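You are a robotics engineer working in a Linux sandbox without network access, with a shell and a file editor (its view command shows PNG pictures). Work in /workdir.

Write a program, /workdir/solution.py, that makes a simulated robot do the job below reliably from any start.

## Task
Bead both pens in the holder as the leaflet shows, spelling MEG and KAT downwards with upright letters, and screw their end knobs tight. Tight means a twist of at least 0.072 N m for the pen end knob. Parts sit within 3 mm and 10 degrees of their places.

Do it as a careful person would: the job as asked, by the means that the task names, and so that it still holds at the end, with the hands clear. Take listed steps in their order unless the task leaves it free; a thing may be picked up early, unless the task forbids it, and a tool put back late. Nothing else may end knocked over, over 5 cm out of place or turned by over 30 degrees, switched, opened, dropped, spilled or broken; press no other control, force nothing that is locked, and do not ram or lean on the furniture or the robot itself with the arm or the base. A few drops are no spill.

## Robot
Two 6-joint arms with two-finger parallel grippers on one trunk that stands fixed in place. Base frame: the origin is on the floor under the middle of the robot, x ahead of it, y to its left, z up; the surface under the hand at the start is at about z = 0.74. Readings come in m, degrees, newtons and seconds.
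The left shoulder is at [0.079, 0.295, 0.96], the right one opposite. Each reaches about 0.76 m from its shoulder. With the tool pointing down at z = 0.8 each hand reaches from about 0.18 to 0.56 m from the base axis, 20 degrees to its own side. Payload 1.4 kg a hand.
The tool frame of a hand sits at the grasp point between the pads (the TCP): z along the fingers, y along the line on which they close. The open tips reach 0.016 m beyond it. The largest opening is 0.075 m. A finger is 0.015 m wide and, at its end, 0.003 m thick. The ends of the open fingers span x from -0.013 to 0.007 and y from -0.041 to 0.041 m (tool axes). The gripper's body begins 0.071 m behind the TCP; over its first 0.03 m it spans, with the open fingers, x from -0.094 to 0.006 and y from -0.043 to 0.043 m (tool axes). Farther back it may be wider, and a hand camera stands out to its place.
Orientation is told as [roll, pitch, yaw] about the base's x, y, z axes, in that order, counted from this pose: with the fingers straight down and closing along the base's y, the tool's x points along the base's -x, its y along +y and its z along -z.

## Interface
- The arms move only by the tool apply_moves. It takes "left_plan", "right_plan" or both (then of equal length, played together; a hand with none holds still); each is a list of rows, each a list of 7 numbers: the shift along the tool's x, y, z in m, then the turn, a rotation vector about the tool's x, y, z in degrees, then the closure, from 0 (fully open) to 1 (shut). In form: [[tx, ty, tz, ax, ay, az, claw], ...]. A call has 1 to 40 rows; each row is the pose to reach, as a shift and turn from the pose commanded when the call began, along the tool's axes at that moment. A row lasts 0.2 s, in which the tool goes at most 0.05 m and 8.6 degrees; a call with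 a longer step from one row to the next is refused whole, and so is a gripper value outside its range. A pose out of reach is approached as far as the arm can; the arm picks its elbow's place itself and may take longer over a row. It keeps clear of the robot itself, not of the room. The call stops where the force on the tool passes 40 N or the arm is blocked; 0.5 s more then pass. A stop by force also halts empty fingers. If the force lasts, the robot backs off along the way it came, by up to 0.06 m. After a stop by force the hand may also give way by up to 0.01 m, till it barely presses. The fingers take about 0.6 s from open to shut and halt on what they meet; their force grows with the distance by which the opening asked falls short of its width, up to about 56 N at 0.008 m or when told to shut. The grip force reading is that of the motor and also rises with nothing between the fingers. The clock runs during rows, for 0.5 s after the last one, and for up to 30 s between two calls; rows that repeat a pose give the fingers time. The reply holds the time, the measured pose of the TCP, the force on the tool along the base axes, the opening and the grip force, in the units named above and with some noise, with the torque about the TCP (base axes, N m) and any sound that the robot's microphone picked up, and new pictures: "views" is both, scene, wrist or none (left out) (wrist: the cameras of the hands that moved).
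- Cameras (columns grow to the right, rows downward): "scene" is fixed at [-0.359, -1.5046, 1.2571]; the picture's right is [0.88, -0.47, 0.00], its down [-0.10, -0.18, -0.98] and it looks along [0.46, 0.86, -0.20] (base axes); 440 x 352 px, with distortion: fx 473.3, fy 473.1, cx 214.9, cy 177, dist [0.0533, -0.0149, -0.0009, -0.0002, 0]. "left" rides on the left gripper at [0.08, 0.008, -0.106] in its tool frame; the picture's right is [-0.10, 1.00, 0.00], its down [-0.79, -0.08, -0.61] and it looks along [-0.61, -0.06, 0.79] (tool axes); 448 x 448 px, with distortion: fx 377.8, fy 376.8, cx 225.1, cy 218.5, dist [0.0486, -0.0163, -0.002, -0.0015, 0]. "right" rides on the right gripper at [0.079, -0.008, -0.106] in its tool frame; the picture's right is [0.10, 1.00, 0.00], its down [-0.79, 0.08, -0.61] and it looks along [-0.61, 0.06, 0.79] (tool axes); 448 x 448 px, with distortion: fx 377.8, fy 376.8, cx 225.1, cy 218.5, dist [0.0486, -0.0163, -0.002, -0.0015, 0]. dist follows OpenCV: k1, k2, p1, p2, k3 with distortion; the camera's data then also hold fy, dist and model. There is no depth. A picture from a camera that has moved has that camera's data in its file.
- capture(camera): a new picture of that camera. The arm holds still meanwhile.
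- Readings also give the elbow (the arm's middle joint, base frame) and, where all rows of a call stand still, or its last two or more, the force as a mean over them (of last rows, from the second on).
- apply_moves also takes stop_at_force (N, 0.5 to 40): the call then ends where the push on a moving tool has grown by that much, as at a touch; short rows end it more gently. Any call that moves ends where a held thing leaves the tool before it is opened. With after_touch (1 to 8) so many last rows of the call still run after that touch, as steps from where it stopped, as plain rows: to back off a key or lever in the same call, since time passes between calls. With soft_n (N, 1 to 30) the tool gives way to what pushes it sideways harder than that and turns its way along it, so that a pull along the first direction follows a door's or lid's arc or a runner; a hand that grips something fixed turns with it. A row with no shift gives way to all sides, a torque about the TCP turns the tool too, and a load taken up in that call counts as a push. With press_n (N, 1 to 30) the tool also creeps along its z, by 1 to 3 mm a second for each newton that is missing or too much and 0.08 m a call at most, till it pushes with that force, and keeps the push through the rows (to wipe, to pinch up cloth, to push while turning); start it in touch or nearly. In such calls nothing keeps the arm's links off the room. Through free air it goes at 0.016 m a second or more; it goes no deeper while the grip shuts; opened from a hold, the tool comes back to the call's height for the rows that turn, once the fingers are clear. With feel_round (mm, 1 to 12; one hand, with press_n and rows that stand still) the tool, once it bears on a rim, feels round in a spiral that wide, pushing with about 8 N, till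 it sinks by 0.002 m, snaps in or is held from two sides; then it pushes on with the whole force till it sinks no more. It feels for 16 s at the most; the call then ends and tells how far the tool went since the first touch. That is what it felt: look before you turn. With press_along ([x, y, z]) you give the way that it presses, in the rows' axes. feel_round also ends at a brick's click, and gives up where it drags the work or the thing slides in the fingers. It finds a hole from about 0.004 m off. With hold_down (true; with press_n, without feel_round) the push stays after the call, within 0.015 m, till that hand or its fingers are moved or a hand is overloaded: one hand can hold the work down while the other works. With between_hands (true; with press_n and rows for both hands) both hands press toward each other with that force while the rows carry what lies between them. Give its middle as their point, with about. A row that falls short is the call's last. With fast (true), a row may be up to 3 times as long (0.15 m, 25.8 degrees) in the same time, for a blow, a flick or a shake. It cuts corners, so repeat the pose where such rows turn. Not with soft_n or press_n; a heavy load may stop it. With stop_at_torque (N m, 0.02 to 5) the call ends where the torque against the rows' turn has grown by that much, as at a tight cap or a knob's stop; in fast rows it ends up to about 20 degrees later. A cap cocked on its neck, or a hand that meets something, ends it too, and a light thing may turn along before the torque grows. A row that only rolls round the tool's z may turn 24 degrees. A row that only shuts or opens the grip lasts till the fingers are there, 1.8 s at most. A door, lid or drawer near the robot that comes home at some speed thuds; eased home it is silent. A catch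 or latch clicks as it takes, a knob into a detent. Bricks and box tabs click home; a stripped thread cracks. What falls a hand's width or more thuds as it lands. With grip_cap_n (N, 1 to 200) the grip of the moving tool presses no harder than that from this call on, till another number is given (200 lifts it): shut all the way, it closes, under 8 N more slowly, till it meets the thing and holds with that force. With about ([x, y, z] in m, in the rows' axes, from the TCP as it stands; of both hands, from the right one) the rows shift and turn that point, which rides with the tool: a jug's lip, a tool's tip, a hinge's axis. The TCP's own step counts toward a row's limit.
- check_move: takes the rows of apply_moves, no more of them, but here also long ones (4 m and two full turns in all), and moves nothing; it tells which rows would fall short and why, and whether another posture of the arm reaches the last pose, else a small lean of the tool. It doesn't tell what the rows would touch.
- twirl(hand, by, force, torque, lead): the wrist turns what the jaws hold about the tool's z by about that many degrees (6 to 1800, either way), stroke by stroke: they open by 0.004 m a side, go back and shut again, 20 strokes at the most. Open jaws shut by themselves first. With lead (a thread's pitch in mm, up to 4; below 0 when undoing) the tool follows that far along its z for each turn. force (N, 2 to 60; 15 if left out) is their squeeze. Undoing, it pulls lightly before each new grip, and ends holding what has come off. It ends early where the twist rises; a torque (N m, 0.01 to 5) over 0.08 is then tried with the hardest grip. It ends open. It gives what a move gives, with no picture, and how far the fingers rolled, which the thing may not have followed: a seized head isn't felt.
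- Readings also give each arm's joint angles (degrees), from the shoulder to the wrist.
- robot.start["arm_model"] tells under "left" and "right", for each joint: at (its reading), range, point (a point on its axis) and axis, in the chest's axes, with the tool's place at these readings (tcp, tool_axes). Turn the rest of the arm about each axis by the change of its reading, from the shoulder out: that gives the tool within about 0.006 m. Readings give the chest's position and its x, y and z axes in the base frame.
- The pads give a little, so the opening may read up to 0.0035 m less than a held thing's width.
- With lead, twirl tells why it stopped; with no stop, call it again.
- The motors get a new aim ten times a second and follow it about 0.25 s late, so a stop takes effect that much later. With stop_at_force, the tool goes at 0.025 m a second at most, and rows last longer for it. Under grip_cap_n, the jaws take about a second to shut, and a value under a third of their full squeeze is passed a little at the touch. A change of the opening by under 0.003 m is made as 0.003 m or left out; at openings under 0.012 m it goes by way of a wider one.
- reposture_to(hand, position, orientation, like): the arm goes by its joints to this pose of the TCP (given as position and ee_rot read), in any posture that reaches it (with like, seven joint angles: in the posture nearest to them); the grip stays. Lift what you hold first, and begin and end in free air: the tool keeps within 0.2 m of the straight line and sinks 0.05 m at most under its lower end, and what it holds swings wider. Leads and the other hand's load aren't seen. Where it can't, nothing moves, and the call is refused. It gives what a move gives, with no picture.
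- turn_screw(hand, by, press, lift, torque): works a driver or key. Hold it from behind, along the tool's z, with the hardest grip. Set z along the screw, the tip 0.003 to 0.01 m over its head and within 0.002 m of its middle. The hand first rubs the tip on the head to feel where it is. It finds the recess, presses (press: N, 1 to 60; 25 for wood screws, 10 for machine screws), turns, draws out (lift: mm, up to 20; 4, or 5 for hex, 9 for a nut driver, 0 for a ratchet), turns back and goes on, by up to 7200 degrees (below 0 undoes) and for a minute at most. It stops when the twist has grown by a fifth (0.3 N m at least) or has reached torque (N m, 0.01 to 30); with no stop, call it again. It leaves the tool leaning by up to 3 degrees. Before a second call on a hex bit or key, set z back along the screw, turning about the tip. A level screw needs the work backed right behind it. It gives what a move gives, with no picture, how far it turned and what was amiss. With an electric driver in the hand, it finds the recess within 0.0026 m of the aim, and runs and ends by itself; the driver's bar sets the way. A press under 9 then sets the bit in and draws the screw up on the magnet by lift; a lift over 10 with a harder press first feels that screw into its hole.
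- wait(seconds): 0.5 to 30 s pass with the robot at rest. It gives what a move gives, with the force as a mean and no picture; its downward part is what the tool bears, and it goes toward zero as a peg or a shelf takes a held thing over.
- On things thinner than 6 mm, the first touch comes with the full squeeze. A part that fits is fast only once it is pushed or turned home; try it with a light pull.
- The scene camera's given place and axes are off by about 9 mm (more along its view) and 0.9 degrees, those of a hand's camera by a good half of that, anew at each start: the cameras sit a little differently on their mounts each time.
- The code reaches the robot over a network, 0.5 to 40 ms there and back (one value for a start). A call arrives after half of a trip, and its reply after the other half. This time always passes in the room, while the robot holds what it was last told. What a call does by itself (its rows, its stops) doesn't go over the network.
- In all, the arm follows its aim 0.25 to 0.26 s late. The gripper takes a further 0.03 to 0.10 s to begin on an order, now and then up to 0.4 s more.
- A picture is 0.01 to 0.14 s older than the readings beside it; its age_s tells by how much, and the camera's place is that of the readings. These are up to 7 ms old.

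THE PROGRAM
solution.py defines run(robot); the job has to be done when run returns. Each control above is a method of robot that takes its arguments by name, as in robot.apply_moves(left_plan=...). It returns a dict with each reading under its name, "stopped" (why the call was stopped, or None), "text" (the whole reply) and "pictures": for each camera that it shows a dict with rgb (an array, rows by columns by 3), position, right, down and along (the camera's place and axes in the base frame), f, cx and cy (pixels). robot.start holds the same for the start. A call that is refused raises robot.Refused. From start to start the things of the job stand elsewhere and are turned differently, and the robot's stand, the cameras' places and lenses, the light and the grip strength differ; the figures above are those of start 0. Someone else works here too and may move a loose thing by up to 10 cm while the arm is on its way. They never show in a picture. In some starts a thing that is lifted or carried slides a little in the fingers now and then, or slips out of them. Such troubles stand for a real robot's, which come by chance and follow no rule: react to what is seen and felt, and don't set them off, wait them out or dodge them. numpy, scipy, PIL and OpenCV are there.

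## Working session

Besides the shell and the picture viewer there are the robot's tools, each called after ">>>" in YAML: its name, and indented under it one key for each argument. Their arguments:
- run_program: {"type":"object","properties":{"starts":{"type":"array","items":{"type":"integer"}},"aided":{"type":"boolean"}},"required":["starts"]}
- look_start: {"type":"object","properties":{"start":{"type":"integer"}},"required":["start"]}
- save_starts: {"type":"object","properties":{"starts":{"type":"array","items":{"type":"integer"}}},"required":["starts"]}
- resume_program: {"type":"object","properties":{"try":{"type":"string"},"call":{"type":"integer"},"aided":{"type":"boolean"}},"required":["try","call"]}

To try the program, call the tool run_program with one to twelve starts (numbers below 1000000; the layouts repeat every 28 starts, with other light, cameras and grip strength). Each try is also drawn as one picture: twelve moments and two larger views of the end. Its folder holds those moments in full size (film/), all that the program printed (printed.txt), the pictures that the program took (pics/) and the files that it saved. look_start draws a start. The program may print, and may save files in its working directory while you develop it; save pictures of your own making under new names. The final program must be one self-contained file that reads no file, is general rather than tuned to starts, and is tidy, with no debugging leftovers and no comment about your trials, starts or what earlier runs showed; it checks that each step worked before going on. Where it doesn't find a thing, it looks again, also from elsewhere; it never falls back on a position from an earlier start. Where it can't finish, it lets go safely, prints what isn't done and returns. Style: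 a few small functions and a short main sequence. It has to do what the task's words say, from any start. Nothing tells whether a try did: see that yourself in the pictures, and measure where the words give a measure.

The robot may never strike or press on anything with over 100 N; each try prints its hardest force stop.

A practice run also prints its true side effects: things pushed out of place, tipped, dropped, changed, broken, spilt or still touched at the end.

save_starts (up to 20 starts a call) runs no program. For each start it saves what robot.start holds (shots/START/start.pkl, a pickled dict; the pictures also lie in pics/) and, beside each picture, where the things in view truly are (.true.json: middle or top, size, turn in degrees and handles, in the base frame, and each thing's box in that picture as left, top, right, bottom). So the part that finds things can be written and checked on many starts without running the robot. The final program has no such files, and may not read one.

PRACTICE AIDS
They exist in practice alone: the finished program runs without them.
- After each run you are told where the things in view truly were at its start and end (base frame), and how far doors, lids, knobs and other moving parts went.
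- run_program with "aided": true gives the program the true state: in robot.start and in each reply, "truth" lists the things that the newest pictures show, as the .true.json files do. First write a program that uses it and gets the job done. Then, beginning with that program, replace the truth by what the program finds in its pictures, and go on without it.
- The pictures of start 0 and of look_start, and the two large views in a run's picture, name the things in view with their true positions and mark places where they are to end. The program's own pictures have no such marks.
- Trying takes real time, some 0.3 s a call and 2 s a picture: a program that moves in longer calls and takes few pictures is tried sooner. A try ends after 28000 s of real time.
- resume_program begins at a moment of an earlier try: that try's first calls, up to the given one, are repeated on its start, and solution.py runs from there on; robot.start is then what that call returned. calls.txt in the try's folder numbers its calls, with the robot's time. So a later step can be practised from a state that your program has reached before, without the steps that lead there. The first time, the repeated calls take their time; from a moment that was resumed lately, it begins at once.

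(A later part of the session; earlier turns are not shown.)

```bash
cd /workdir; mkdir -p tools tmp; cat > tools/mont.py <<'E'
import sys, pickle, numpy as np, cv2
def mont(ims, cols, out, scale=1, labels=None):
    h=max(i.shape[0] for i in ims); w=max(i.shape[1] for i in ims)
    rows=(len(ims)+cols-1)//cols
    M=np.zeros((rows*h,cols*w,3),np.uint8)
    for k,i in enumerate(ims):
        i=np.ascontiguousarray(i).copy()
        if labels: cv2.putText(i,str(labels[k]),(3,14),0,0.45,(255,255,0),1)
        M[k//cols*h:k//cols*h+i.shape[0],k%cols*w:k%cols*w+i.shape[1]]=i
    if scale!=1: M=cv2.resize(M,None,fx=scale,fy=scale,interpolation=cv2.INTER_CUBIC if scale>1 else cv2.INTER_AREA)
    cv2.imwrite(out,M[...,::-1])
E
python3 - <<'E'
import sys; sys.path.insert(0,'tools')
from mont import *
S=[pickle.load(open(f'shots/{i}/start.pkl','rb')) for i in range(28)]
for j in range(0,28,4):
    ims=[];lab=[]
    for c in ['scene','left','right']:
        for i in range(j,j+4):
            ims.append(S[i]['pictures'][c]['rgb']);lab.append(f'{i} {c}')
    mont(ims,4,f'tmp/st{j}.png',labels=lab)
import json
for i in range(28):
    T=json.load(open(f'shots/{i}/pics/000_scene.true.json'))['things']
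    print(i, S[i]['left_position'],S[i]['right_position'],S[i]['chest position'],S[i]['pictures']['scene']['position'])
    for t in sorted(T,key=lambda t:t['name']):
        if 'cuff' in t['name']: continue
        print('    ',t['name'],t['centre'],t['size'],t['yaw'],t['tilt'],t['foot_top_z'])
E
```

```text
0 [0.3217, 0.2291, 0.9731] [0.2814, -0.4312, 0.971] [0.0, 0.0001, 0.96] [-0.359  -1.5046  1.2571]
     black round bead [0.447, 0.077, 0.747] [0.017, 0.017, 0.014] 81.0 0 [0.74, 0.754]
     black round bead [0.497, 0.141, 0.747] [0.017, 0.017, 0.014] -140.0 0 [0.74, 0.754]
     orange letter bead [0.407, -0.224, 0.747] [0.014, 0.014, 0.014] 67.0 0 [0.74, 0.754]
     pen end knob [0.503, -0.162, 0.756] [0.014, 0.014, 0.016] 90.0 0 [0.748, 0.763]
     pen rack [0.481, 0.261, 0.76] [0.06, 0.13, 0.04] -96.0 0 [0.74, 0.78]
     pink pen [0.516, 0.257, 0.823] [0.011, 0.013, 0.155] -96.0 0 [0.746, 0.901]
     purple letter bead [0.387, -0.061, 0.747] [0.014, 0.014, 0.014] -94.0 0 [0.74, 0.754]
     red letter bead [0.378, 0.082, 0.747] [0.014, 0.014, 0.014] -138.0 0 [0.74, 0.754]
     teal pen [0.448, 0.268, 0.823] [0.011, 0.013, 0.155] -96.0 2 [0.746, 0.901]
     white round bead [0.706, 0.102, 0.747] [0.017, 0.017, 0.014] 161.0 0 [0.74, 0.754]
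     white round bead [0.385, -0.187, 0.747] [0.017, 0.017, 0.014] 59.0 0 [0.74, 0.754]
     yellow letter bead [0.45, -0.105, 0.747] [0.014, 0.014, 0.014] 19.0 0 [0.74, 0.754]
1 [0.3076, 0.1308, 1.004] [0.2751, -0.4408, 0.9953] [-0.0, -0.0, 0.9598] [ 0.3048 -0.1859  1.7711]
     black round bead [0.602, 0.16, 0.747] [0.017, 0.017, 0.014] -121.0 0 [0.74, 0.754]
     black round bead [0.629, -0.002, 0.747] [0.017, 0.017, 0.014] -19.0 0 [0.74, 0.754]
     blue letter bead [0.384, -0.142, 0.747] [0.014, 0.014, 0.014] 98.0 0 [0.74, 0.754]
     green letter bead [0.645, -0.15, 0.747] [0.014, 0.014, 0.014] -4.0 0 [0.74, 0.754]
     orange letter bead [0.36, -0.238, 0.747] [0.014, 0.014, 0.014] -76.0 0 [0.74, 0.754]
     pen end knob [0.462, -0.075, 0.756] [0.014, 0.014, 0.016] 13.0 0 [0.748, 0.763]
     pen end knob [0.466, -0.255, 0.747] [0.014, 0.014, 0.016] 14.0 90 [0.738, 0.755]
     pen rack [0.492, 0.212, 0.76] [0.06, 0.13, 0.04] -92.0 0 [0.74, 0.78]
     pink pen [0.527, 0.211, 0.823] [0.011, 0.013, 0.155] -92.0 0 [0.746, 0.901]
     purple letter bead [0.613, 0.066, 0.747] [0.014, 0.014, 0.014] -39.0 0 [0.74, 0.754]
     red letter bead [0.565, 0.095, 0.747] [0.014, 0.014, 0.014] 101.0 0 [0.74, 0.754]
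     teal pen [0.458, 0.216, 0.823] [0.011, 0.013, 0.155] -92.0 2 [0.746, 0.901]
     white round bead [0.559, -0.065, 0.755] [0.017, 0.017, 0.014] 59.0 0 [0.748, 0.762]
     white round bead [0.537, -0.255, 0.747] [0.017, 0.017, 0.014] -73.0 0 [0.74, 0.754]
     yellow letter bead [0.505, -0.159, 0.755] [0.014, 0.014, 0.014] 164.0 0 [0.748, 0.762]
2 [0.2955, 0.1569, 0.9734] [0.2799, -0.434, 1.0069] [0.0001, 0.0001, 0.9601] [ 0.3495 -0.8812  1.1491]
     black round bead [0.61, 0.176, 0.747] [0.017, 0.017, 0.014] -89.0 0 [0.74, 0.754]
     black round bead [0.59, 0.008, 0.747] [0.017, 0.017, 0.014] -163.0 0 [0.74, 0.754]
     blue letter bead [0.526, -0.268, 0.747] [0.014, 0.014, 0.014] -130.0 0 [0.74, 0.754]
     green letter bead [0.358, -0.143, 0.747] [0.014, 0.014, 0.014] -148.0 0 [0.74, 0.754]
     orange letter bead [0.354, -0.213, 0.747] [0.014, 0.014, 0.014] -97.0 0 [0.74, 0.754]
     pen end knob [0.453, -0.098, 0.756] [0.014, 0.014, 0.016] 90.0 0 [0.748, 0.763]
     pen end knob [0.453, -0.212, 0.756] [0.014, 0.014, 0.016] 90.0 0 [0.748, 0.763]
     pen rack [0.499, 0.24, 0.76] [0.06, 0.13, 0.04] -78.0 0 [0.74, 0.78]
     pink pen [0.533, 0.247, 0.823] [0.011, 0.013, 0.155] -78.0 0 [0.746, 0.901]
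     purple letter bead [0.348, 0.097, 0.747] [0.014, 0.014, 0.014] -104.0 0 [0.74, 0.754]
     red letter bead [0.626, 0.023, 0.747] [0.014, 0.014, 0.014] -123.0 0 [0.74, 0.754]
     teal pen [0.465, 0.236, 0.823] [0.011, 0.013, 0.155] -78.0 2 [0.746, 0.901]
     white round bead [0.407, 0.079, 0.747] [0.017, 0.017, 0.014] -3.0 0 [0.74, 0.754]
     white round bead [0.32, -0.287, 0.747] [0.017, 0.017, 0.014] -116.0 0 [0.74, 0.754]
     yellow letter bead [0.619, -0.145, 0.747] [0.014, 0.014, 0.014] -172.0 0 [0.74, 0.754]
3 [0.3186, 0.2328, 0.9733] [0.2848, -0.4312, 0.9725] [0.0, 0.0001, 0.9599] [ 0.0619 -0.4391  1.669 ]
     black round bead [0.574, 0.043, 0.747] [0.017, 0.017, 0.014] -38.0 0 [0.74, 0.754]
     black round bead [0.449, 0.097, 0.747] [0.017, 0.017, 0.014] -64.0 0 [0.74, 0.754]
     blue letter bead [0.569, -0.217, 0.747] [0.014, 0.014, 0.014] 80.0 0 [0.74, 0.754]
     green letter bead [0.307, -0.13, 0.747] [0.014, 0.014, 0.014] -103.0 0 [0.74, 0.754]
     orange letter bead [0.746, -0.157, 0.747] [0.014, 0.014, 0.014] -29.0 0 [0.74, 0.754]
     pen end knob [0.431, 0.033, 0.748] [0.014, 0.014, 0.016] 180.0 0 [0.74, 0.755]
     pen end knob [0.502, -0.222, 0.748] [0.014, 0.014, 0.016] 60.0 0 [0.74, 0.755]
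     pen rack [0.435, 0.293, 0.76] [0.06, 0.13, 0.04] -77.0 0 [0.74, 0.78]
     pink pen [0.469, 0.301, 0.823] [0.011, 0.013, 0.155] -77.0 0 [0.746, 0.901]
     purple letter bead [0.547, -0.067, 0.755] [0.014, 0.014, 0.014] -171.0 0 [0.748, 0.762]
     red letter bead [0.44, 0.133, 0.747] [0.014, 0.014, 0.014] -22.0 0 [0.74, 0.754]
     teal pen [0.401, 0.288, 0.823] [0.011, 0.013, 0.155] -77.0 2 [0.746, 0.901]
     white round bead [0.358, 0.104, 0.747] [0.017, 0.017, 0.014] 21.0 0 [0.74, 0.754]
     white round bead [0.68, -0.181, 0.747] [0.017, 0.017, 0.014] 58.0 0 [0.74, 0.754]
     yellow letter bead [0.465, -0.213, 0.747] [0.014, 0.014, 0.014] 76.0 0 [0.74, 0.754]
4 [0.3008, 0.1472, 0.9988] [0.2581, -0.0881, 1.0051] [-0.0001, -0.0001, 0.9599] [ 0.0384 -0.776   1.0561]
     black round bead [0.627, 0.01, 0.747] [0.017, 0.017, 0.014] -83.0 0 [0.74, 0.754]
     black round bead [0.491, 0.123, 0.747] [0.017, 0.017, 0.014] -176.0 0 [0.74, 0.754]
     blue letter bead [0.368, -0.231, 0.747] [0.014, 0.014, 0.014] -16.0 0 [0.74, 0.754]
     green letter bead [0.584, -0.262, 0.747] [0.014, 0.014, 0.014] -109.0 90 [0.74, 0.754]
     orange letter bead [0.443, -0.329, 0.747] [0.014, 0.014, 0.014] -20.0 0 [0.74, 0.754]
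     pen end knob [0.429, -0.134, 0.756] [0.014, 0.014, 0.016] 94.0 0 [0.748, 0.763]
     pen end knob [0.437, -0.248, 0.756] [0.014, 0.014, 0.016] 94.0 0 [0.748, 0.763]
     pen rack [0.456, 0.206, 0.76] [0.06, 0.13, 0.04] -118.0 0 [0.74, 0.78]
     pink pen [0.487, 0.189, 0.823] [0.011, 0.013, 0.155] -118.0 0 [0.746, 0.901]
     purple letter bead [0.563, 0.026, 0.747] [0.014, 0.014, 0.014] -143.0 0 [0.74, 0.754]
     red letter bead [0.689, -0.008, 0.747] [0.014, 0.014, 0.014] 20.0 0 [0.74, 0.754]
     teal pen [0.427, 0.225, 0.823] [0.011, 0.013, 0.155] -118.0 2 [0.746, 0.901]
     teal round bead [0.47, -0.169, 0.755] [0.017, 0.017, 0.014] 94.0 0 [0.748, 0.762]
     white round bead [0.563, 0.163, 0.747] [0.017, 0.017, 0.014] -47.0 0 [0.74, 0.754]
     white round bead [0.317, -0.274, 0.747] [0.017, 0.017, 0.014] 109.0 0 [0.74, 0.754]
     yellow letter bead [0.465, -0.25, 0.755] [0.014, 0.014, 0.014] -6.0 0 [0.748, 0.762]
5 [0.3005, 0.1447, 0.9733] [0.2829, -0.434, 0.9717] [-0.0, 0.0001, 0.9602] [ 0.3607 -0.9383  1.0859]
     black round bead [0.435, 0.135, 0.747] [0.017, 0.017, 0.014] 33.0 0 [0.74, 0.754]
     black round bead [0.612, -0.004, 0.747] [0.017, 0.017, 0.014] -15.0 0 [0.74, 0.754]
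     blue letter bead [0.615, -0.242, 0.747] [0.014, 0.014, 0.014] -107.0 0 [0.74, 0.754]
     green letter bead [0.603, -0.206, 0.747] [0.014, 0.014, 0.014] 6.0 0 [0.74, 0.754]
     orange letter bead [0.31, -0.227, 0.747] [0.014, 0.014, 0.014] 154.0 0 [0.74, 0.754]
     pen end knob [0.421, -0.103, 0.756] [0.014, 0.014, 0.016] 95.0 0 [0.748, 0.763]
     pen end knob [0.43, -0.217, 0.756] [0.014, 0.014, 0.016] 95.0 0 [0.748, 0.763]
     pen rack [0.41, 0.219, 0.76] [0.06, 0.13, 0.04] -78.0 0 [0.74, 0.78]
     pink pen [0.444, 0.227, 0.823] [0.011, 0.013, 0.155] -78.0 0 [0.746, 0.901]
     purple letter bead [0.341, 0.135, 0.747] [0.014, 0.014, 0.014] -133.0 0 [0.74, 0.754]
     red letter bead [0.436, 0.045, 0.747] [0.014, 0.014, 0.014] 74.0 0 [0.74, 0.754]
     teal pen [0.376, 0.215, 0.823] [0.011, 0.013, 0.155] -78.0 2 [0.746, 0.901]
     white round bead [0.253, -0.013, 0.747] [0.017, 0.017, 0.014] -62.0 0 [0.74, 0.754]
     white round bead [0.586, -0.282, 0.747] [0.017, 0.017, 0.014] -84.0 0 [0.74, 0.754]
     yellow letter bead [0.62, -0.139, 0.747] [0.014, 0.014, 0.014] -166.0 0 [0.74, 0.754]
6 [0.3041, 0.1371, 1.019] [0.3081, -0.1301, 0.9977] [-0.0001, 0.0, 0.96] [ 0.2944 -0.6289  1.5258]
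     black round bead [0.627, 0.008, 0.747] [0.017, 0.017, 0.014] -135.0 0 [0.74, 0.754]
     black round bead [0.633, -0.092, 0.747] [0.017, 0.017, 0.014] 143.0 0 [0.74, 0.754]
     blue letter bead [0.549, -0.332, 0.747] [0.014, 0.014, 0.014] 78.0 0 [0.74, 0.754]
     green letter bead [0.317, -0.292, 0.747] [0.014, 0.014, 0.014] -11.0 0 [0.74, 0.754]
     orange letter bead [0.415, -0.247, 0.747] [0.014, 0.014, 0.014] -62.0 0 [0.74, 0.754]
     pen end knob [0.453, -0.148, 0.756] [0.014, 0.014, 0.016] 90.0 0 [0.748, 0.763]
     pen end knob [0.453, -0.262, 0.756] [0.014, 0.014, 0.016] 90.0 0 [0.748, 0.763]
     pen rack [0.417, 0.193, 0.76] [0.06, 0.13, 0.04] -113.0 0 [0.74, 0.78]
     pink pen [0.449, 0.179, 0.823] [0.011, 0.013, 0.155] -113.0 0 [0.746, 0.901]
     purple letter bead [0.566, 0.057, 0.747] [0.014, 0.014, 0.014] 99.0 0 [0.74, 0.754]
     red letter bead [0.414, 0.025, 0.747] [0.014, 0.014, 0.014] -38.0 0 [0.74, 0.754]
     teal pen [0.386, 0.209, 0.823] [0.011, 0.013, 0.155] -113.0 2 [0.746, 0.901]
     teal round bead [0.491, -0.186, 0.755] [0.017, 0.017, 0.014] 90.0 0 [0.748, 0.762]
     white round bead [0.582, -0.081, 0.747] [0.017, 0.017, 0.014] -157.0 0 [0.74, 0.754]
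     white round bead [0.454, -0.32, 0.747] [0.017, 0.017, 0.014] 68.0 0 [0.74, 0.754]
     yellow letter bead [0.636, -0.238, 0.747] [0.014, 0.014, 0.014] -154.0 0 [0.74, 0.754]
7 [0.308, 0.246, 1.0012] [0.2869, -0.4214, 1.0042] [0.0001, 0.0002, 0.9598] [ 0.2798 -0.3072  1.7757]
     black round bead [0.588, 0.082, 0.747] [0.017, 0.017, 0.014] -114.0 0 [0.74, 0.754]
     black round bead [0.556, 0.329, 0.747] [0.017, 0.017, 0.014] -103.0 0 [0.74, 0.754]
     blue letter bead [0.44, -0.149, 0.747] [0.014, 0.014, 0.014] -123.0 0 [0.74, 0.754]
     green letter bead [0.331, -0.155, 0.747] [0.014, 0.014, 0.014] 115.0 0 [0.74, 0.754]
     orange letter bead [0.52, -0.053, 0.755] [0.014, 0.014, 0.014] -45.0 0 [0.748, 0.762]
     pen end knob [0.463, 0.024, 0.756] [0.014, 0.014, 0.016] 91.0 0 [0.748, 0.763]
     pen end knob [0.465, -0.09, 0.756] [0.014, 0.014, 0.016] 91.0 0 [0.748, 0.763]
     pink pen [0.648, 0.222, 0.823] [0.011, 0.013, 0.155] -86.0 0 [0.746, 0.901]
     purple letter bead [0.348, 0.14, 0.747] [0.014, 0.014, 0.014] -129.0 0 [0.74, 0.754]
     red letter bead [0.525, 0.279, 0.747] [0.014, 0.014, 0.014] 130.0 0 [0.74, 0.754]
     teal pen [0.578, 0.22, 0.823] [0.011, 0.013, 0.155] -86.0 2 [0.746, 0.901]
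     white round bead [0.428, 0.109, 0.747] [0.017, 0.017, 0.014] -93.0 0 [0.74, 0.754]
     white round bead [0.594, -0.182, 0.747] [0.017, 0.017, 0.014] -109.0 0 [0.74, 0.754]
     yellow letter bead [0.655, -0.151, 0.747] [0.014, 0.014, 0.014] -106.0 0 [0.74, 0.754]
8 [0.3337, 0.2133, 0.9732] [0.2769, -0.4367, 0.9711] [-0.0001, -0.0002, 0.9601] [-0.1811 -0.705   1.1379]
     black round bead [0.601, 0.047, 0.747] [0.017, 0.017, 0.014] 11.0 0 [0.74, 0.754]
     black round bead [0.644, 0.107, 0.747] [0.017, 0.017, 0.014] 156.0 0 [0.74, 0.754]
     blue letter bead [0.665, -0.131, 0.747] [0.014, 0.014, 0.014] 39.0 0 [0.74, 0.754]
     green letter bead [0.359, -0.235, 0.747] [0.014, 0.014, 0.014] 54.0 0 [0.74, 0.754]
     orange letter bead [0.45, -0.249, 0.747] [0.014, 0.014, 0.014] 59.0 0 [0.74, 0.754]
     pen end knob [0.478, -0.073, 0.756] [0.014, 0.014, 0.016] 75.0 0 [0.748, 0.763]
     pen end knob [0.468, -0.203, 0.756] [0.014, 0.014, 0.016] 89.0 0 [0.748, 0.763]
     pen rack [0.55, 0.252, 0.76] [0.06, 0.13, 0.04] -120.0 0 [0.74, 0.78]
     pink pen [0.58, 0.235, 0.823] [0.011, 0.013, 0.155] -120.0 0 [0.746, 0.901]
     purple letter bead [0.572, 0.004, 0.747] [0.014, 0.014, 0.014] -81.0 0 [0.74, 0.754]
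     red letter bead [0.442, -0.012, 0.747] [0.014, 0.014, 0.014] -104.0 0 [0.74, 0.754]
     teal pen [0.522, 0.272, 0.823] [0.011, 0.013, 0.155] -120.0 2 [0.746, 0.901]
     white round bead [0.359, 0.025, 0.747] [0.017, 0.017, 0.014] 49.0 0 [0.74, 0.754]
     white round bead [0.409, -0.181, 0.747] [0.017, 0.017, 0.014] -78.0 0 [0.74, 0.754]
     yellow letter bead [0.367, -0.133, 0.747] [0.014, 0.014, 0.014] -120.0 0 [0.74, 0.754]
9 [0.2897, 0.3749, 1.0291] [0.2714, 0.0246, 0.9736] [-0.0, -0.0002, 0.9601] [ 0.6604 -0.241   1.413 ]
     black round bead [0.508, 0.251, 0.755] [0.017, 0.017, 0.014] 37.0 0 [0.748, 0.762]
     black round bead [0.446, 0.346, 0.747] [0.017, 0.017, 0.014] -62.0 0 [0.74, 0.754]
     blue letter bead [0.324, 0.199, 0.747] [0.014, 0.014, 0.014] 9.0 0 [0.74, 0.754]
     green letter bead [0.498, 0.071, 0.747] [0.014, 0.014, 0.014] 116.0 0 [0.74, 0.754]
     orange letter bead [0.448, 0.126, 0.747] [0.014, 0.014, 0.014] -27.0 0 [0.74, 0.754]
     pen end knob [0.425, 0.216, 0.756] [0.014, 0.014, 0.016] 135.0 0 [0.748, 0.763]
     pen end knob [0.482, 0.139, 0.756] [0.014, 0.014, 0.016] -104.0 0 [0.748, 0.763]
     pen rack [0.255, 0.546, 0.76] [0.06, 0.13, 0.04] -24.0 0 [0.74, 0.78]
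     pink pen [0.269, 0.578, 0.823] [0.011, 0.013, 0.155] -24.0 0 [0.746, 0.901]
     purple letter bead [0.551, 0.397, 0.747] [0.014, 0.014, 0.014] -135.0 0 [0.74, 0.754]
     red letter bead [0.599, 0.288, 0.747] [0.014, 0.014, 0.014] 150.0 0 [0.74, 0.754]
     teal pen [0.239, 0.516, 0.823] [0.011, 0.013, 0.155] -24.0 2 [0.746, 0.901]
     teal round bead [0.479, 0.216, 0.755] [0.017, 0.017, 0.014] 135.0 0 [0.748, 0.762]
     white round bead [0.372, 0.18, 0.747] [0.017, 0.017, 0.014] 119.0 0 [0.74, 0.754]
     white round bead [0.64, 0.267, 0.747] [0.017, 0.017, 0.014] -142.0 0 [0.74, 0.754]
     yellow letter bead [0.605, 0.173, 0.747] [0.014, 0.014, 0.014] -159.0 0 [0.74, 0.754]
10 [0.2915, 0.1625, 1.016] [0.2796, -0.4327, 0.9989] [0.0002, 0.0002, 0.9601] [ 0.0118 -0.8178  1.0722]
     black round bead [0.581, 0.282, 0.747] [0.017, 0.017, 0.014] 6.0 0 [0.74, 0.754]
     black round bead [0.386, 0.001, 0.747] [0.017, 0.017, 0.014] -12.0 0 [0.74, 0.754]
     blue letter bead [0.394, -0.037, 0.747] [0.014, 0.014, 0.014] 173.0 0 [0.74, 0.754]
     green letter bead [0.378, -0.115, 0.747] [0.014, 0.014, 0.014] -81.0 0 [0.74, 0.754]
     orange letter bead [0.778, -0.179, 0.747] [0.014, 0.014, 0.014] 65.0 0 [0.74, 0.754]
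     pen end knob [0.645, -0.004, 0.748] [0.014, 0.014, 0.016] 44.0 0 [0.74, 0.755]
     pen end knob [0.581, -0.137, 0.756] [0.014, 0.014, 0.016] 170.0 0 [0.748, 0.763]
     pen rack [0.438, 0.204, 0.76] [0.06, 0.13, 0.04] -80.0 0 [0.74, 0.78]
     pink pen [0.472, 0.21, 0.823] [0.011, 0.013, 0.155] -80.0 0 [0.746, 0.901]
     purple letter bead [0.375, 0.11, 0.747] [0.014, 0.014, 0.014] 121.0 0 [0.74, 0.754]
     red letter bead [0.651, 0.117, 0.747] [0.014, 0.014, 0.014] 61.0 0 [0.74, 0.754]
     teal pen [0.404, 0.201, 0.823] [0.011, 0.013, 0.155] -80.0 2 [0.746, 0.901]
< truncated lines 173-276 >
...0.275, 0.747] [0.014, 0.014, 0.014] -51.0 0 [0.74, 0.754]
     green letter bead [0.297, -0.204, 0.747] [0.014, 0.014, 0.014] -116.0 0 [0.74, 0.754]
     orange letter bead [0.551, -0.254, 0.747] [0.014, 0.014, 0.014] -93.0 0 [0.74, 0.754]
     pen end knob [0.431, -0.091, 0.756] [0.014, 0.014, 0.016] 100.0 0 [0.748, 0.763]
     pen end knob [0.438, -0.128, 0.756] [0.014, 0.014, 0.016] 109.0 0 [0.748, 0.763]
     pen rack [0.426, 0.231, 0.76] [0.06, 0.13, 0.04] -56.0 0 [0.74, 0.78]
     pink pen [0.455, 0.25, 0.823] [0.011, 0.013, 0.155] -56.0 0 [0.746, 0.901]
     purple letter bead [0.414, 0.009, 0.747] [0.014, 0.014, 0.014] -139.0 0 [0.74, 0.754]
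     red letter bead [0.406, 0.128, 0.747] [0.014, 0.014, 0.014] 130.0 0 [0.74, 0.754]
     teal pen [0.396, 0.214, 0.823] [0.011, 0.013, 0.155] -56.0 2 [0.746, 0.901]
     white round bead [0.442, 0.073, 0.747] [0.017, 0.017, 0.014] -57.0 0 [0.74, 0.754]
     white round bead [0.596, -0.247, 0.747] [0.017, 0.017, 0.014] 39.0 0 [0.74, 0.754]
     yellow letter bead [0.371, -0.165, 0.747] [0.014, 0.014, 0.014] -153.0 0 [0.74, 0.754]
18 [0.2936, 0.158, 0.9999] [0.2872, -0.4231, 1.0029] [0.0001, 0.0001, 0.9598] [ 0.1197 -0.8709  1.0982]
     black round bead [0.658, -0.035, 0.747] [0.017, 0.017, 0.014] 107.0 0 [0.74, 0.754]
     black round bead [0.432, 0.114, 0.747] [0.017, 0.017, 0.014] 176.0 0 [0.74, 0.754]
     blue letter bead [0.443, -0.105, 0.755] [0.014, 0.014, 0.014] -81.0 0 [0.748, 0.762]
     green letter bead [0.575, -0.208, 0.747] [0.014, 0.014, 0.014] -11.0 0 [0.74, 0.754]
     orange letter bead [0.476, -0.237, 0.747] [0.014, 0.014, 0.014] 96.0 0 [0.74, 0.754]
     pen end knob [0.565, 0.034, 0.748] [0.014, 0.014, 0.016] -84.0 0 [0.74, 0.755]
     pen end knob [0.44, -0.161, 0.756] [0.014, 0.014, 0.016] 11.0 0 [0.748, 0.763]
     purple letter bead [0.439, 0.052, 0.747] [0.014, 0.014, 0.014] 128.0 0 [0.74, 0.754]
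     red letter bead [0.403, 0.04, 0.747] [0.014, 0.014, 0.014] -138.0 0 [0.74, 0.754]
     teal pen [0.545, 0.284, 0.823] [0.011, 0.013, 0.155] -79.0 2 [0.746, 0.901]
     white round bead [0.582, 0.092, 0.747] [0.017, 0.017, 0.014] 83.0 0 [0.74, 0.754]
     white round bead [0.375, -0.236, 0.747] [0.017, 0.017, 0.014] 121.0 0 [0.74, 0.754]
     yellow letter bead [0.379, -0.198, 0.747] [0.014, 0.014, 0.014] -164.0 0 [0.74, 0.754]
19 [0.3172, 0.1072, 0.9731] [0.259, -0.4669, 1.023] [0.0, 0.0, 0.96] [-0.0828 -0.7266  1.2939]
     black round bead [0.623, 0.051, 0.747] [0.017, 0.017, 0.014] 150.0 0 [0.74, 0.754]
     black round bead [0.555, -0.081, 0.747] [0.017, 0.017, 0.014] -179.0 0 [0.74, 0.754]
     blue letter bead [0.644, -0.204, 0.747] [0.014, 0.014, 0.014] -58.0 0 [0.74, 0.754]
     green letter bead [0.351, -0.141, 0.747] [0.014, 0.014, 0.014] 143.0 0 [0.74, 0.754]
     orange letter bead [0.632, -0.293, 0.747] [0.014, 0.014, 0.014] 139.0 0 [0.74, 0.754]
     pen end knob [0.453, -0.148, 0.756] [0.014, 0.014, 0.016] 90.0 0 [0.748, 0.763]
     pen end knob [0.453, -0.262, 0.756] [0.014, 0.014, 0.016] 90.0 0 [0.748, 0.763]
     pen rack [0.48, 0.202, 0.76] [0.06, 0.13, 0.04] -62.0 0 [0.74, 0.78]
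     pink pen [0.511, 0.218, 0.823] [0.011, 0.013, 0.155] -62.0 0 [0.746, 0.901]
     purple letter bead [0.389, -0.023, 0.747] [0.014, 0.014, 0.014] 10.0 0 [0.74, 0.754]
     red letter bead [0.402, -0.247, 0.747] [0.014, 0.014, 0.014] 56.0 0 [0.74, 0.754]
     teal pen [0.449, 0.188, 0.823] [0.011, 0.013, 0.155] -62.0 2 [0.746, 0.901]
     white round bead [0.398, 0.071, 0.747] [0.017, 0.017, 0.014] -87.0 0 [0.74, 0.754]
     white round bead [0.395, -0.316, 0.747] [0.017, 0.017, 0.014] -107.0 0 [0.74, 0.754]
     yellow letter bead [0.522, -0.297, 0.747] [0.014, 0.014, 0.014] 11.0 90 [0.74, 0.754]
20 [0.3036, 0.1385, 1.0008] [0.2524, -0.4734, 1.0106] [0.0, 0.0, 0.9599] [ 0.0805 -0.9355  1.0998]
     black round bead [0.622, -0.067, 0.747] [0.017, 0.017, 0.014] -150.0 0 [0.74, 0.754]
     black round bead [0.428, -0.015, 0.747] [0.017, 0.017, 0.014] -79.0 0 [0.74, 0.754]
     blue letter bead [0.339, -0.121, 0.747] [0.014, 0.014, 0.014] 112.0 0 [0.74, 0.754]
     green letter bead [0.555, -0.273, 0.755] [0.014, 0.014, 0.014] -94.0 0 [0.748, 0.762]
     orange letter bead [0.616, -0.305, 0.747] [0.014, 0.014, 0.014] 70.0 0 [0.74, 0.754]
     pen end knob [0.453, -0.148, 0.756] [0.014, 0.014, 0.016] 90.0 0 [0.748, 0.763]
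     pen end knob [0.453, -0.262, 0.756] [0.014, 0.014, 0.016] 90.0 0 [0.748, 0.763]
     pen rack [0.422, 0.183, 0.76] [0.06, 0.13, 0.04] -92.0 0 [0.74, 0.78]
     pink pen [0.457, 0.181, 0.823] [0.011, 0.013, 0.155] -92.0 0 [0.746, 0.901]
     purple letter bead [0.393, -0.063, 0.747] [0.014, 0.014, 0.014] -80.0 0 [0.74, 0.754]
     red letter bead [0.426, -0.104, 0.747] [0.014, 0.014, 0.014] -11.0 0 [0.74, 0.754]
     teal pen [0.388, 0.187, 0.823] [0.011, 0.013, 0.155] -92.0 2 [0.746, 0.901]
     white round bead [0.61, -0.025, 0.747] [0.017, 0.017, 0.014] 100.0 0 [0.74, 0.754]
     white round bead [0.662, -0.301, 0.747] [0.017, 0.017, 0.014] 169.0 0 [0.74, 0.754]
     yellow letter bead [0.519, -0.301, 0.747] [0.014, 0.014, 0.014] -136.0 0 [0.74, 0.754]
21 [0.3447, 0.1929, 0.9733] [0.266, -0.0646, 0.9733] [-0.0, 0.0, 0.96] [ 0.3364 -0.6867  1.3138]
     black round bead [0.338, -0.002, 0.747] [0.017, 0.017, 0.014] -110.0 0 [0.74, 0.754]
     black round bead [0.623, 0.13, 0.747] [0.017, 0.017, 0.014] -123.0 0 [0.74, 0.754]
     blue letter bead [0.398, -0.237, 0.747] [0.014, 0.014, 0.014] -45.0 0 [0.74, 0.754]
     green letter bead [0.454, -0.261, 0.747] [0.014, 0.014, 0.014] -174.0 0 [0.74, 0.754]
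     orange letter bead [0.333, -0.152, 0.747] [0.014, 0.014, 0.014] 129.0 0 [0.74, 0.754]
     pen end knob [0.397, 0.07, 0.748] [0.014, 0.014, 0.016] -68.0 0 [0.74, 0.755]
     pen end knob [0.453, -0.212, 0.756] [0.014, 0.014, 0.016] 90.0 0 [0.748, 0.763]
     pen rack [0.514, 0.257, 0.76] [0.06, 0.13, 0.04] -73.0 0 [0.74, 0.78]
     pink pen [0.547, 0.267, 0.823] [0.011, 0.013, 0.155] -73.0 0 [0.746, 0.901]
     purple letter bead [0.57, 0.011, 0.747] [0.014, 0.014, 0.014] -43.0 0 [0.74, 0.754]
     red letter bead [0.426, 0.022, 0.747] [0.014, 0.014, 0.014] 113.0 0 [0.74, 0.754]
     teal pen [0.48, 0.249, 0.823] [0.011, 0.013, 0.155] -73.0 2 [0.746, 0.901]
     teal round bead [0.491, -0.136, 0.755] [0.017, 0.017, 0.014] 90.0 0 [0.748, 0.762]
     white round bead [0.468, 0.165, 0.747] [0.017, 0.017, 0.014] 119.0 0 [0.74, 0.754]
     white round bead [0.635, -0.215, 0.747] [0.017, 0.017, 0.014] 90.0 0 [0.74, 0.754]
     yellow letter bead [0.389, -0.094, 0.747] [0.014, 0.014, 0.014] 150.0 0 [0.74, 0.754]
22 [0.2983, 0.1519, 0.9733] [0.2821, -0.4311, 1.0188] [0.0002, -0.0001, 0.9602] [ 0.0746 -0.8858  1.0748]
     black round bead [0.446, -0.022, 0.747] [0.017, 0.017, 0.014] -144.0 0 [0.74, 0.754]
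     black round bead [0.395, -0.071, 0.747] [0.017, 0.017, 0.014] 161.0 0 [0.74, 0.754]
     blue letter bead [0.492, -0.212, 0.755] [0.014, 0.014, 0.014] 20.0 0 [0.748, 0.762]
     green letter bead [0.644, -0.198, 0.747] [0.014, 0.014, 0.014] -84.0 0 [0.74, 0.754]
     orange letter bead [0.559, -0.23, 0.755] [0.014, 0.014, 0.014] 14.0 0 [0.748, 0.762]
     pen end knob [0.477, -0.081, 0.756] [0.014, 0.014, 0.016] -124.0 0 [0.748, 0.763]
     pen end knob [0.453, -0.212, 0.756] [0.014, 0.014, 0.016] 90.0 0 [0.748, 0.763]
     pen rack [0.446, 0.219, 0.76] [0.06, 0.13, 0.04] -122.0 0 [0.74, 0.78]
     pink pen [0.476, 0.201, 0.823] [0.011, 0.013, 0.155] -122.0 0 [0.746, 0.901]
     purple letter bead [0.589, 0.192, 0.747] [0.014, 0.014, 0.014] -96.0 0 [0.74, 0.754]
     red letter bead [0.573, 0.019, 0.747] [0.014, 0.014, 0.014] 89.0 0 [0.74, 0.754]
     teal pen [0.419, 0.239, 0.823] [0.011, 0.013, 0.155] -122.0 2 [0.746, 0.901]
     white round bead [0.606, -0.022, 0.747] [0.017, 0.017, 0.014] 51.0 0 [0.74, 0.754]
     white round bead [0.365, -0.179, 0.747] [0.017, 0.017, 0.014] 34.0 0 [0.74, 0.754]
     yellow letter bead [0.465, -0.171, 0.755] [0.014, 0.014, 0.014] 53.0 0 [0.748, 0.762]
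23 [0.2918, 0.1629, 1.0199] [0.3046, -0.1349, 0.9741] [-0.0, 0.0002, 0.9601] [ 0.2418 -0.8638  1.1492]
     bead peg board [0.51, -0.205, 0.746] [0.152, 0.152, 0.012] -90.0 0 [0.74, 0.752]
     black round bead [0.674, 0.038, 0.747] [0.017, 0.017, 0.014] 6.0 0 [0.74, 0.754]
     black round bead [0.329, -0.138, 0.747] [0.017, 0.017, 0.014] -138.0 0 [0.74, 0.754]
     blue letter bead [0.476, -0.328, 0.747] [0.014, 0.014, 0.014] 7.0 0 [0.74, 0.754]
     green letter bead [0.353, -0.309, 0.747] [0.014, 0.014, 0.014] -114.0 0 [0.74, 0.754]
     orange letter bead [0.692, -0.227, 0.747] [0.014, 0.014, 0.014] -92.0 0 [0.74, 0.754]
     pen end knob [0.354, 0.019, 0.748] [0.014, 0.014, 0.016] -19.0 0 [0.74, 0.755]
     pen end knob [0.453, -0.262, 0.756] [0.014, 0.014, 0.016] 90.0 0 [0.748, 0.763]
     pink pen [0.534, 0.185, 0.823] [0.011, 0.013, 0.155] -85.0 0 [0.746, 0.901]
     purple letter bead [0.373, -0.11, 0.747] [0.014, 0.014, 0.014] -80.0 0 [0.74, 0.754]
     red letter bead [0.579, -0.034, 0.747] [0.014, 0.014, 0.014] 42.0 0 [0.74, 0.754]
     teal pen [0.464, 0.182, 0.823] [0.011, 0.013, 0.155] -85.0 2 [0.746, 0.901]
     teal round bead [0.491, -0.186, 0.755] [0.017, 0.017, 0.014] 90.0 0 [0.748, 0.762]
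     white round bead [0.453, 0.102, 0.747] [0.017, 0.017, 0.014] 71.0 0 [0.74, 0.754]
     white round bead [0.349, -0.19, 0.747] [0.017, 0.017, 0.014] -78.0 0 [0.74, 0.754]
     yellow letter bead [0.627, -0.196, 0.747] [0.014, 0.014, 0.014] 103.0 0 [0.74, 0.754]
24 [0.2852, 0.1739, 1.0326] [0.2871, -0.4207, 0.971] [-0.0, -0.0001, 0.9602] [ 0.3579 -0.6396  1.6539]
     black round bead [0.443, -0.055, 0.747] [0.017, 0.017, 0.014] -31.0 0 [0.74, 0.754]
     black round bead [0.48, 0.169, 0.747] [0.017, 0.017, 0.014] -174.0 0 [0.74, 0.754]
     blue letter bead [0.618, -0.236, 0.747] [0.014, 0.014, 0.014] 164.0 0 [0.74, 0.754]
     green letter bead [0.383, -0.148, 0.747] [0.014, 0.014, 0.014] 127.0 0 [0.74, 0.754]
     orange letter bead [0.743, -0.158, 0.747] [0.014, 0.014, 0.014] -100.0 0 [0.74, 0.754]
     pen end knob [0.349, -0.001, 0.748] [0.014, 0.014, 0.016] 118.0 0 [0.74, 0.755]
     pen end knob [0.453, -0.212, 0.756] [0.014, 0.014, 0.016] 90.0 0 [0.748, 0.763]
     pink pen [0.566, 0.233, 0.823] [0.011, 0.013, 0.155] -104.0 0 [0.746, 0.901]
     purple letter bead [0.414, 0.052, 0.747] [0.014, 0.014, 0.014] -158.0 0 [0.74, 0.754]
     red letter bead [0.578, 0.106, 0.747] [0.014, 0.014, 0.014] -63.0 0 [0.74, 0.754]
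     teal pen [0.5, 0.253, 0.823] [0.011, 0.013, 0.155] -104.0 2 [0.746, 0.901]
     white round bead [0.65, 0.054, 0.747] [0.017, 0.017, 0.014] 168.0 0 [0.74, 0.754]
     white round bead [0.353, -0.289, 0.747] [0.017, 0.017, 0.014] -150.0 0 [0.74, 0.754]
25 [0.2892, 0.2675, 0.9735] [0.3057, -0.3826, 0.9703] [0.0, 0.0, 0.96] [ 0.2457 -0.8869  1.0936]
     black round bead [0.409, 0.101, 0.747] [0.017, 0.017, 0.014] 93.0 0 [0.74, 0.754]
     black round bead [0.472, 0.137, 0.747] [0.017, 0.017, 0.014] -103.0 0 [0.74, 0.754]
     blue letter bead [0.387, -0.139, 0.747] [0.014, 0.014, 0.014] -98.0 0 [0.74, 0.754]
     green letter bead [0.713, -0.106, 0.747] [0.014, 0.014, 0.014] -113.0 0 [0.74, 0.754]
     orange letter bead [0.653, -0.025, 0.747] [0.014, 0.014, 0.014] -111.0 0 [0.74, 0.754]
     pen end knob [0.49, 0.013, 0.756] [0.014, 0.014, 0.016] 87.0 0 [0.748, 0.763]
     pen end knob [0.484, -0.101, 0.756] [0.014, 0.014, 0.016] 87.0 0 [0.748, 0.763]
     pen rack [0.558, 0.362, 0.76] [0.06, 0.13, 0.04] -60.0 0 [0.74, 0.78]
     pink pen [0.588, 0.379, 0.823] [0.011, 0.013, 0.155] -60.0 0 [0.746, 0.901]
     purple letter bead [0.485, 0.268, 0.747] [0.014, 0.014, 0.014] -128.0 0 [0.74, 0.754]
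     red letter bead [0.463, 0.187, 0.747] [0.014, 0.014, 0.014] 123.0 0 [0.74, 0.754]
     teal pen [0.527, 0.347, 0.823] [0.011, 0.013, 0.155] -60.0 2 [0.746, 0.901]
     white round bead [0.621, 0.064, 0.747] [0.017, 0.017, 0.014] 88.0 0 [0.74, 0.754]
     white round bead [0.485, -0.069, 0.756] [0.017, 0.017, 0.014] 37.0 0 [0.749, 0.763]
     yellow letter bead [0.355, -0.035, 0.747] [0.014, 0.014, 0.014] 36.0 0 [0.74, 0.754]
26 [0.3362, 0.2563, 1.0029] [0.2821, -0.4286, 0.9712] [-0.0001, 0.0001, 0.96] [ 0.3123 -0.2755  1.7231]
     black round bead [0.594, 0.217, 0.747] [0.017, 0.017, 0.014] 76.0 0 [0.74, 0.754]
     black round bead [0.607, 0.063, 0.747] [0.017, 0.017, 0.014] -86.0 0 [0.74, 0.754]
     blue letter bead [0.459, -0.218, 0.747] [0.014, 0.014, 0.014] 147.0 0 [0.74, 0.754]
     green letter bead [0.574, -0.228, 0.747] [0.014, 0.014, 0.014] 120.0 0 [0.74, 0.754]
     orange letter bead [0.504, -0.187, 0.747] [0.014, 0.014, 0.014] 167.0 90 [0.74, 0.754]
     pen end knob [0.473, -0.043, 0.756] [0.014, 0.014, 0.016] 94.0 0 [0.748, 0.763]
     pen end knob [0.48, -0.157, 0.756] [0.014, 0.014, 0.016] 94.0 0 [0.748, 0.763]
     pen rack [0.442, 0.228, 0.76] [0.06, 0.13, 0.04] -76.0 0 [0.74, 0.78]
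     pink pen [0.475, 0.236, 0.823] [0.011, 0.013, 0.155] -76.0 0 [0.746, 0.901]
     purple letter bead [0.566, 0.169, 0.747] [0.014, 0.014, 0.014] 124.0 0 [0.74, 0.754]
     red letter bead [0.588, 0.105, 0.747] [0.014, 0.014, 0.014] -96.0 0 [0.74, 0.754]
     teal pen [0.408, 0.222, 0.823] [0.011, 0.013, 0.155] -76.0 2 [0.746, 0.901]
     white round bead [0.395, 0.097, 0.747] [0.017, 0.017, 0.014] 168.0 0 [0.74, 0.754]
     white round bead [0.4, -0.089, 0.747] [0.017, 0.017, 0.014] -29.0 0 [0.74, 0.754]
     yellow letter bead [0.625, -0.211, 0.747] [0.014, 0.014, 0.014] 150.0 0 [0.74, 0.754]
27 [0.2979, 0.1517, 0.9734] [0.2563, -0.4637, 1.0264] [0.0001, 0.0001, 0.96] [ 0.0674 -0.9492  1.0592]
     black round bead [0.388, 0.043, 0.747] [0.017, 0.017, 0.014] 13.0 0 [0.74, 0.754]
     black round bead [0.576, -0.079, 0.747] [0.017, 0.017, 0.014] -62.0 0 [0.74, 0.754]
     blue letter bead [0.31, -0.137, 0.747] [0.014, 0.014, 0.014] -61.0 0 [0.74, 0.754]
     green letter bead [0.355, -0.295, 0.747] [0.014, 0.014, 0.014] -132.0 0 [0.74, 0.754]
     orange letter bead [0.643, -0.327, 0.747] [0.014, 0.014, 0.014] 63.0 0 [0.74, 0.754]
     pen end knob [0.478, -0.161, 0.756] [0.014, 0.014, 0.016] 76.0 0 [0.748, 0.763]
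     pen end knob [0.468, -0.244, 0.756] [0.014, 0.014, 0.016] 90.0 0 [0.748, 0.763]
     pen rack [0.482, 0.168, 0.76] [0.06, 0.13, 0.04] -108.0 0 [0.74, 0.78]
     pink pen [0.515, 0.157, 0.823] [0.011, 0.013, 0.155] -108.0 0 [0.746, 0.901]
     purple letter bead [0.627, -0.027, 0.747] [0.014, 0.014, 0.014] 167.0 0 [0.74, 0.754]
     red letter bead [0.427, 0.03, 0.747] [0.014, 0.014, 0.014] -63.0 0 [0.74, 0.754]
     teal pen [0.45, 0.181, 0.823] [0.011, 0.013, 0.155] -108.0 2 [0.746, 0.901]
     white round bead [0.567, 0.06, 0.747] [0.017, 0.017, 0.014] -146.0 0 [0.74, 0.754]
     white round bead [0.638, -0.191, 0.747] [0.017, 0.017, 0.014] -88.0 0 [0.74, 0.754]
     yellow letter bead [0.387, -0.197, 0.747] [0.014, 0.014, 0.014] 137.0 0 [0.74, 0.754]
```

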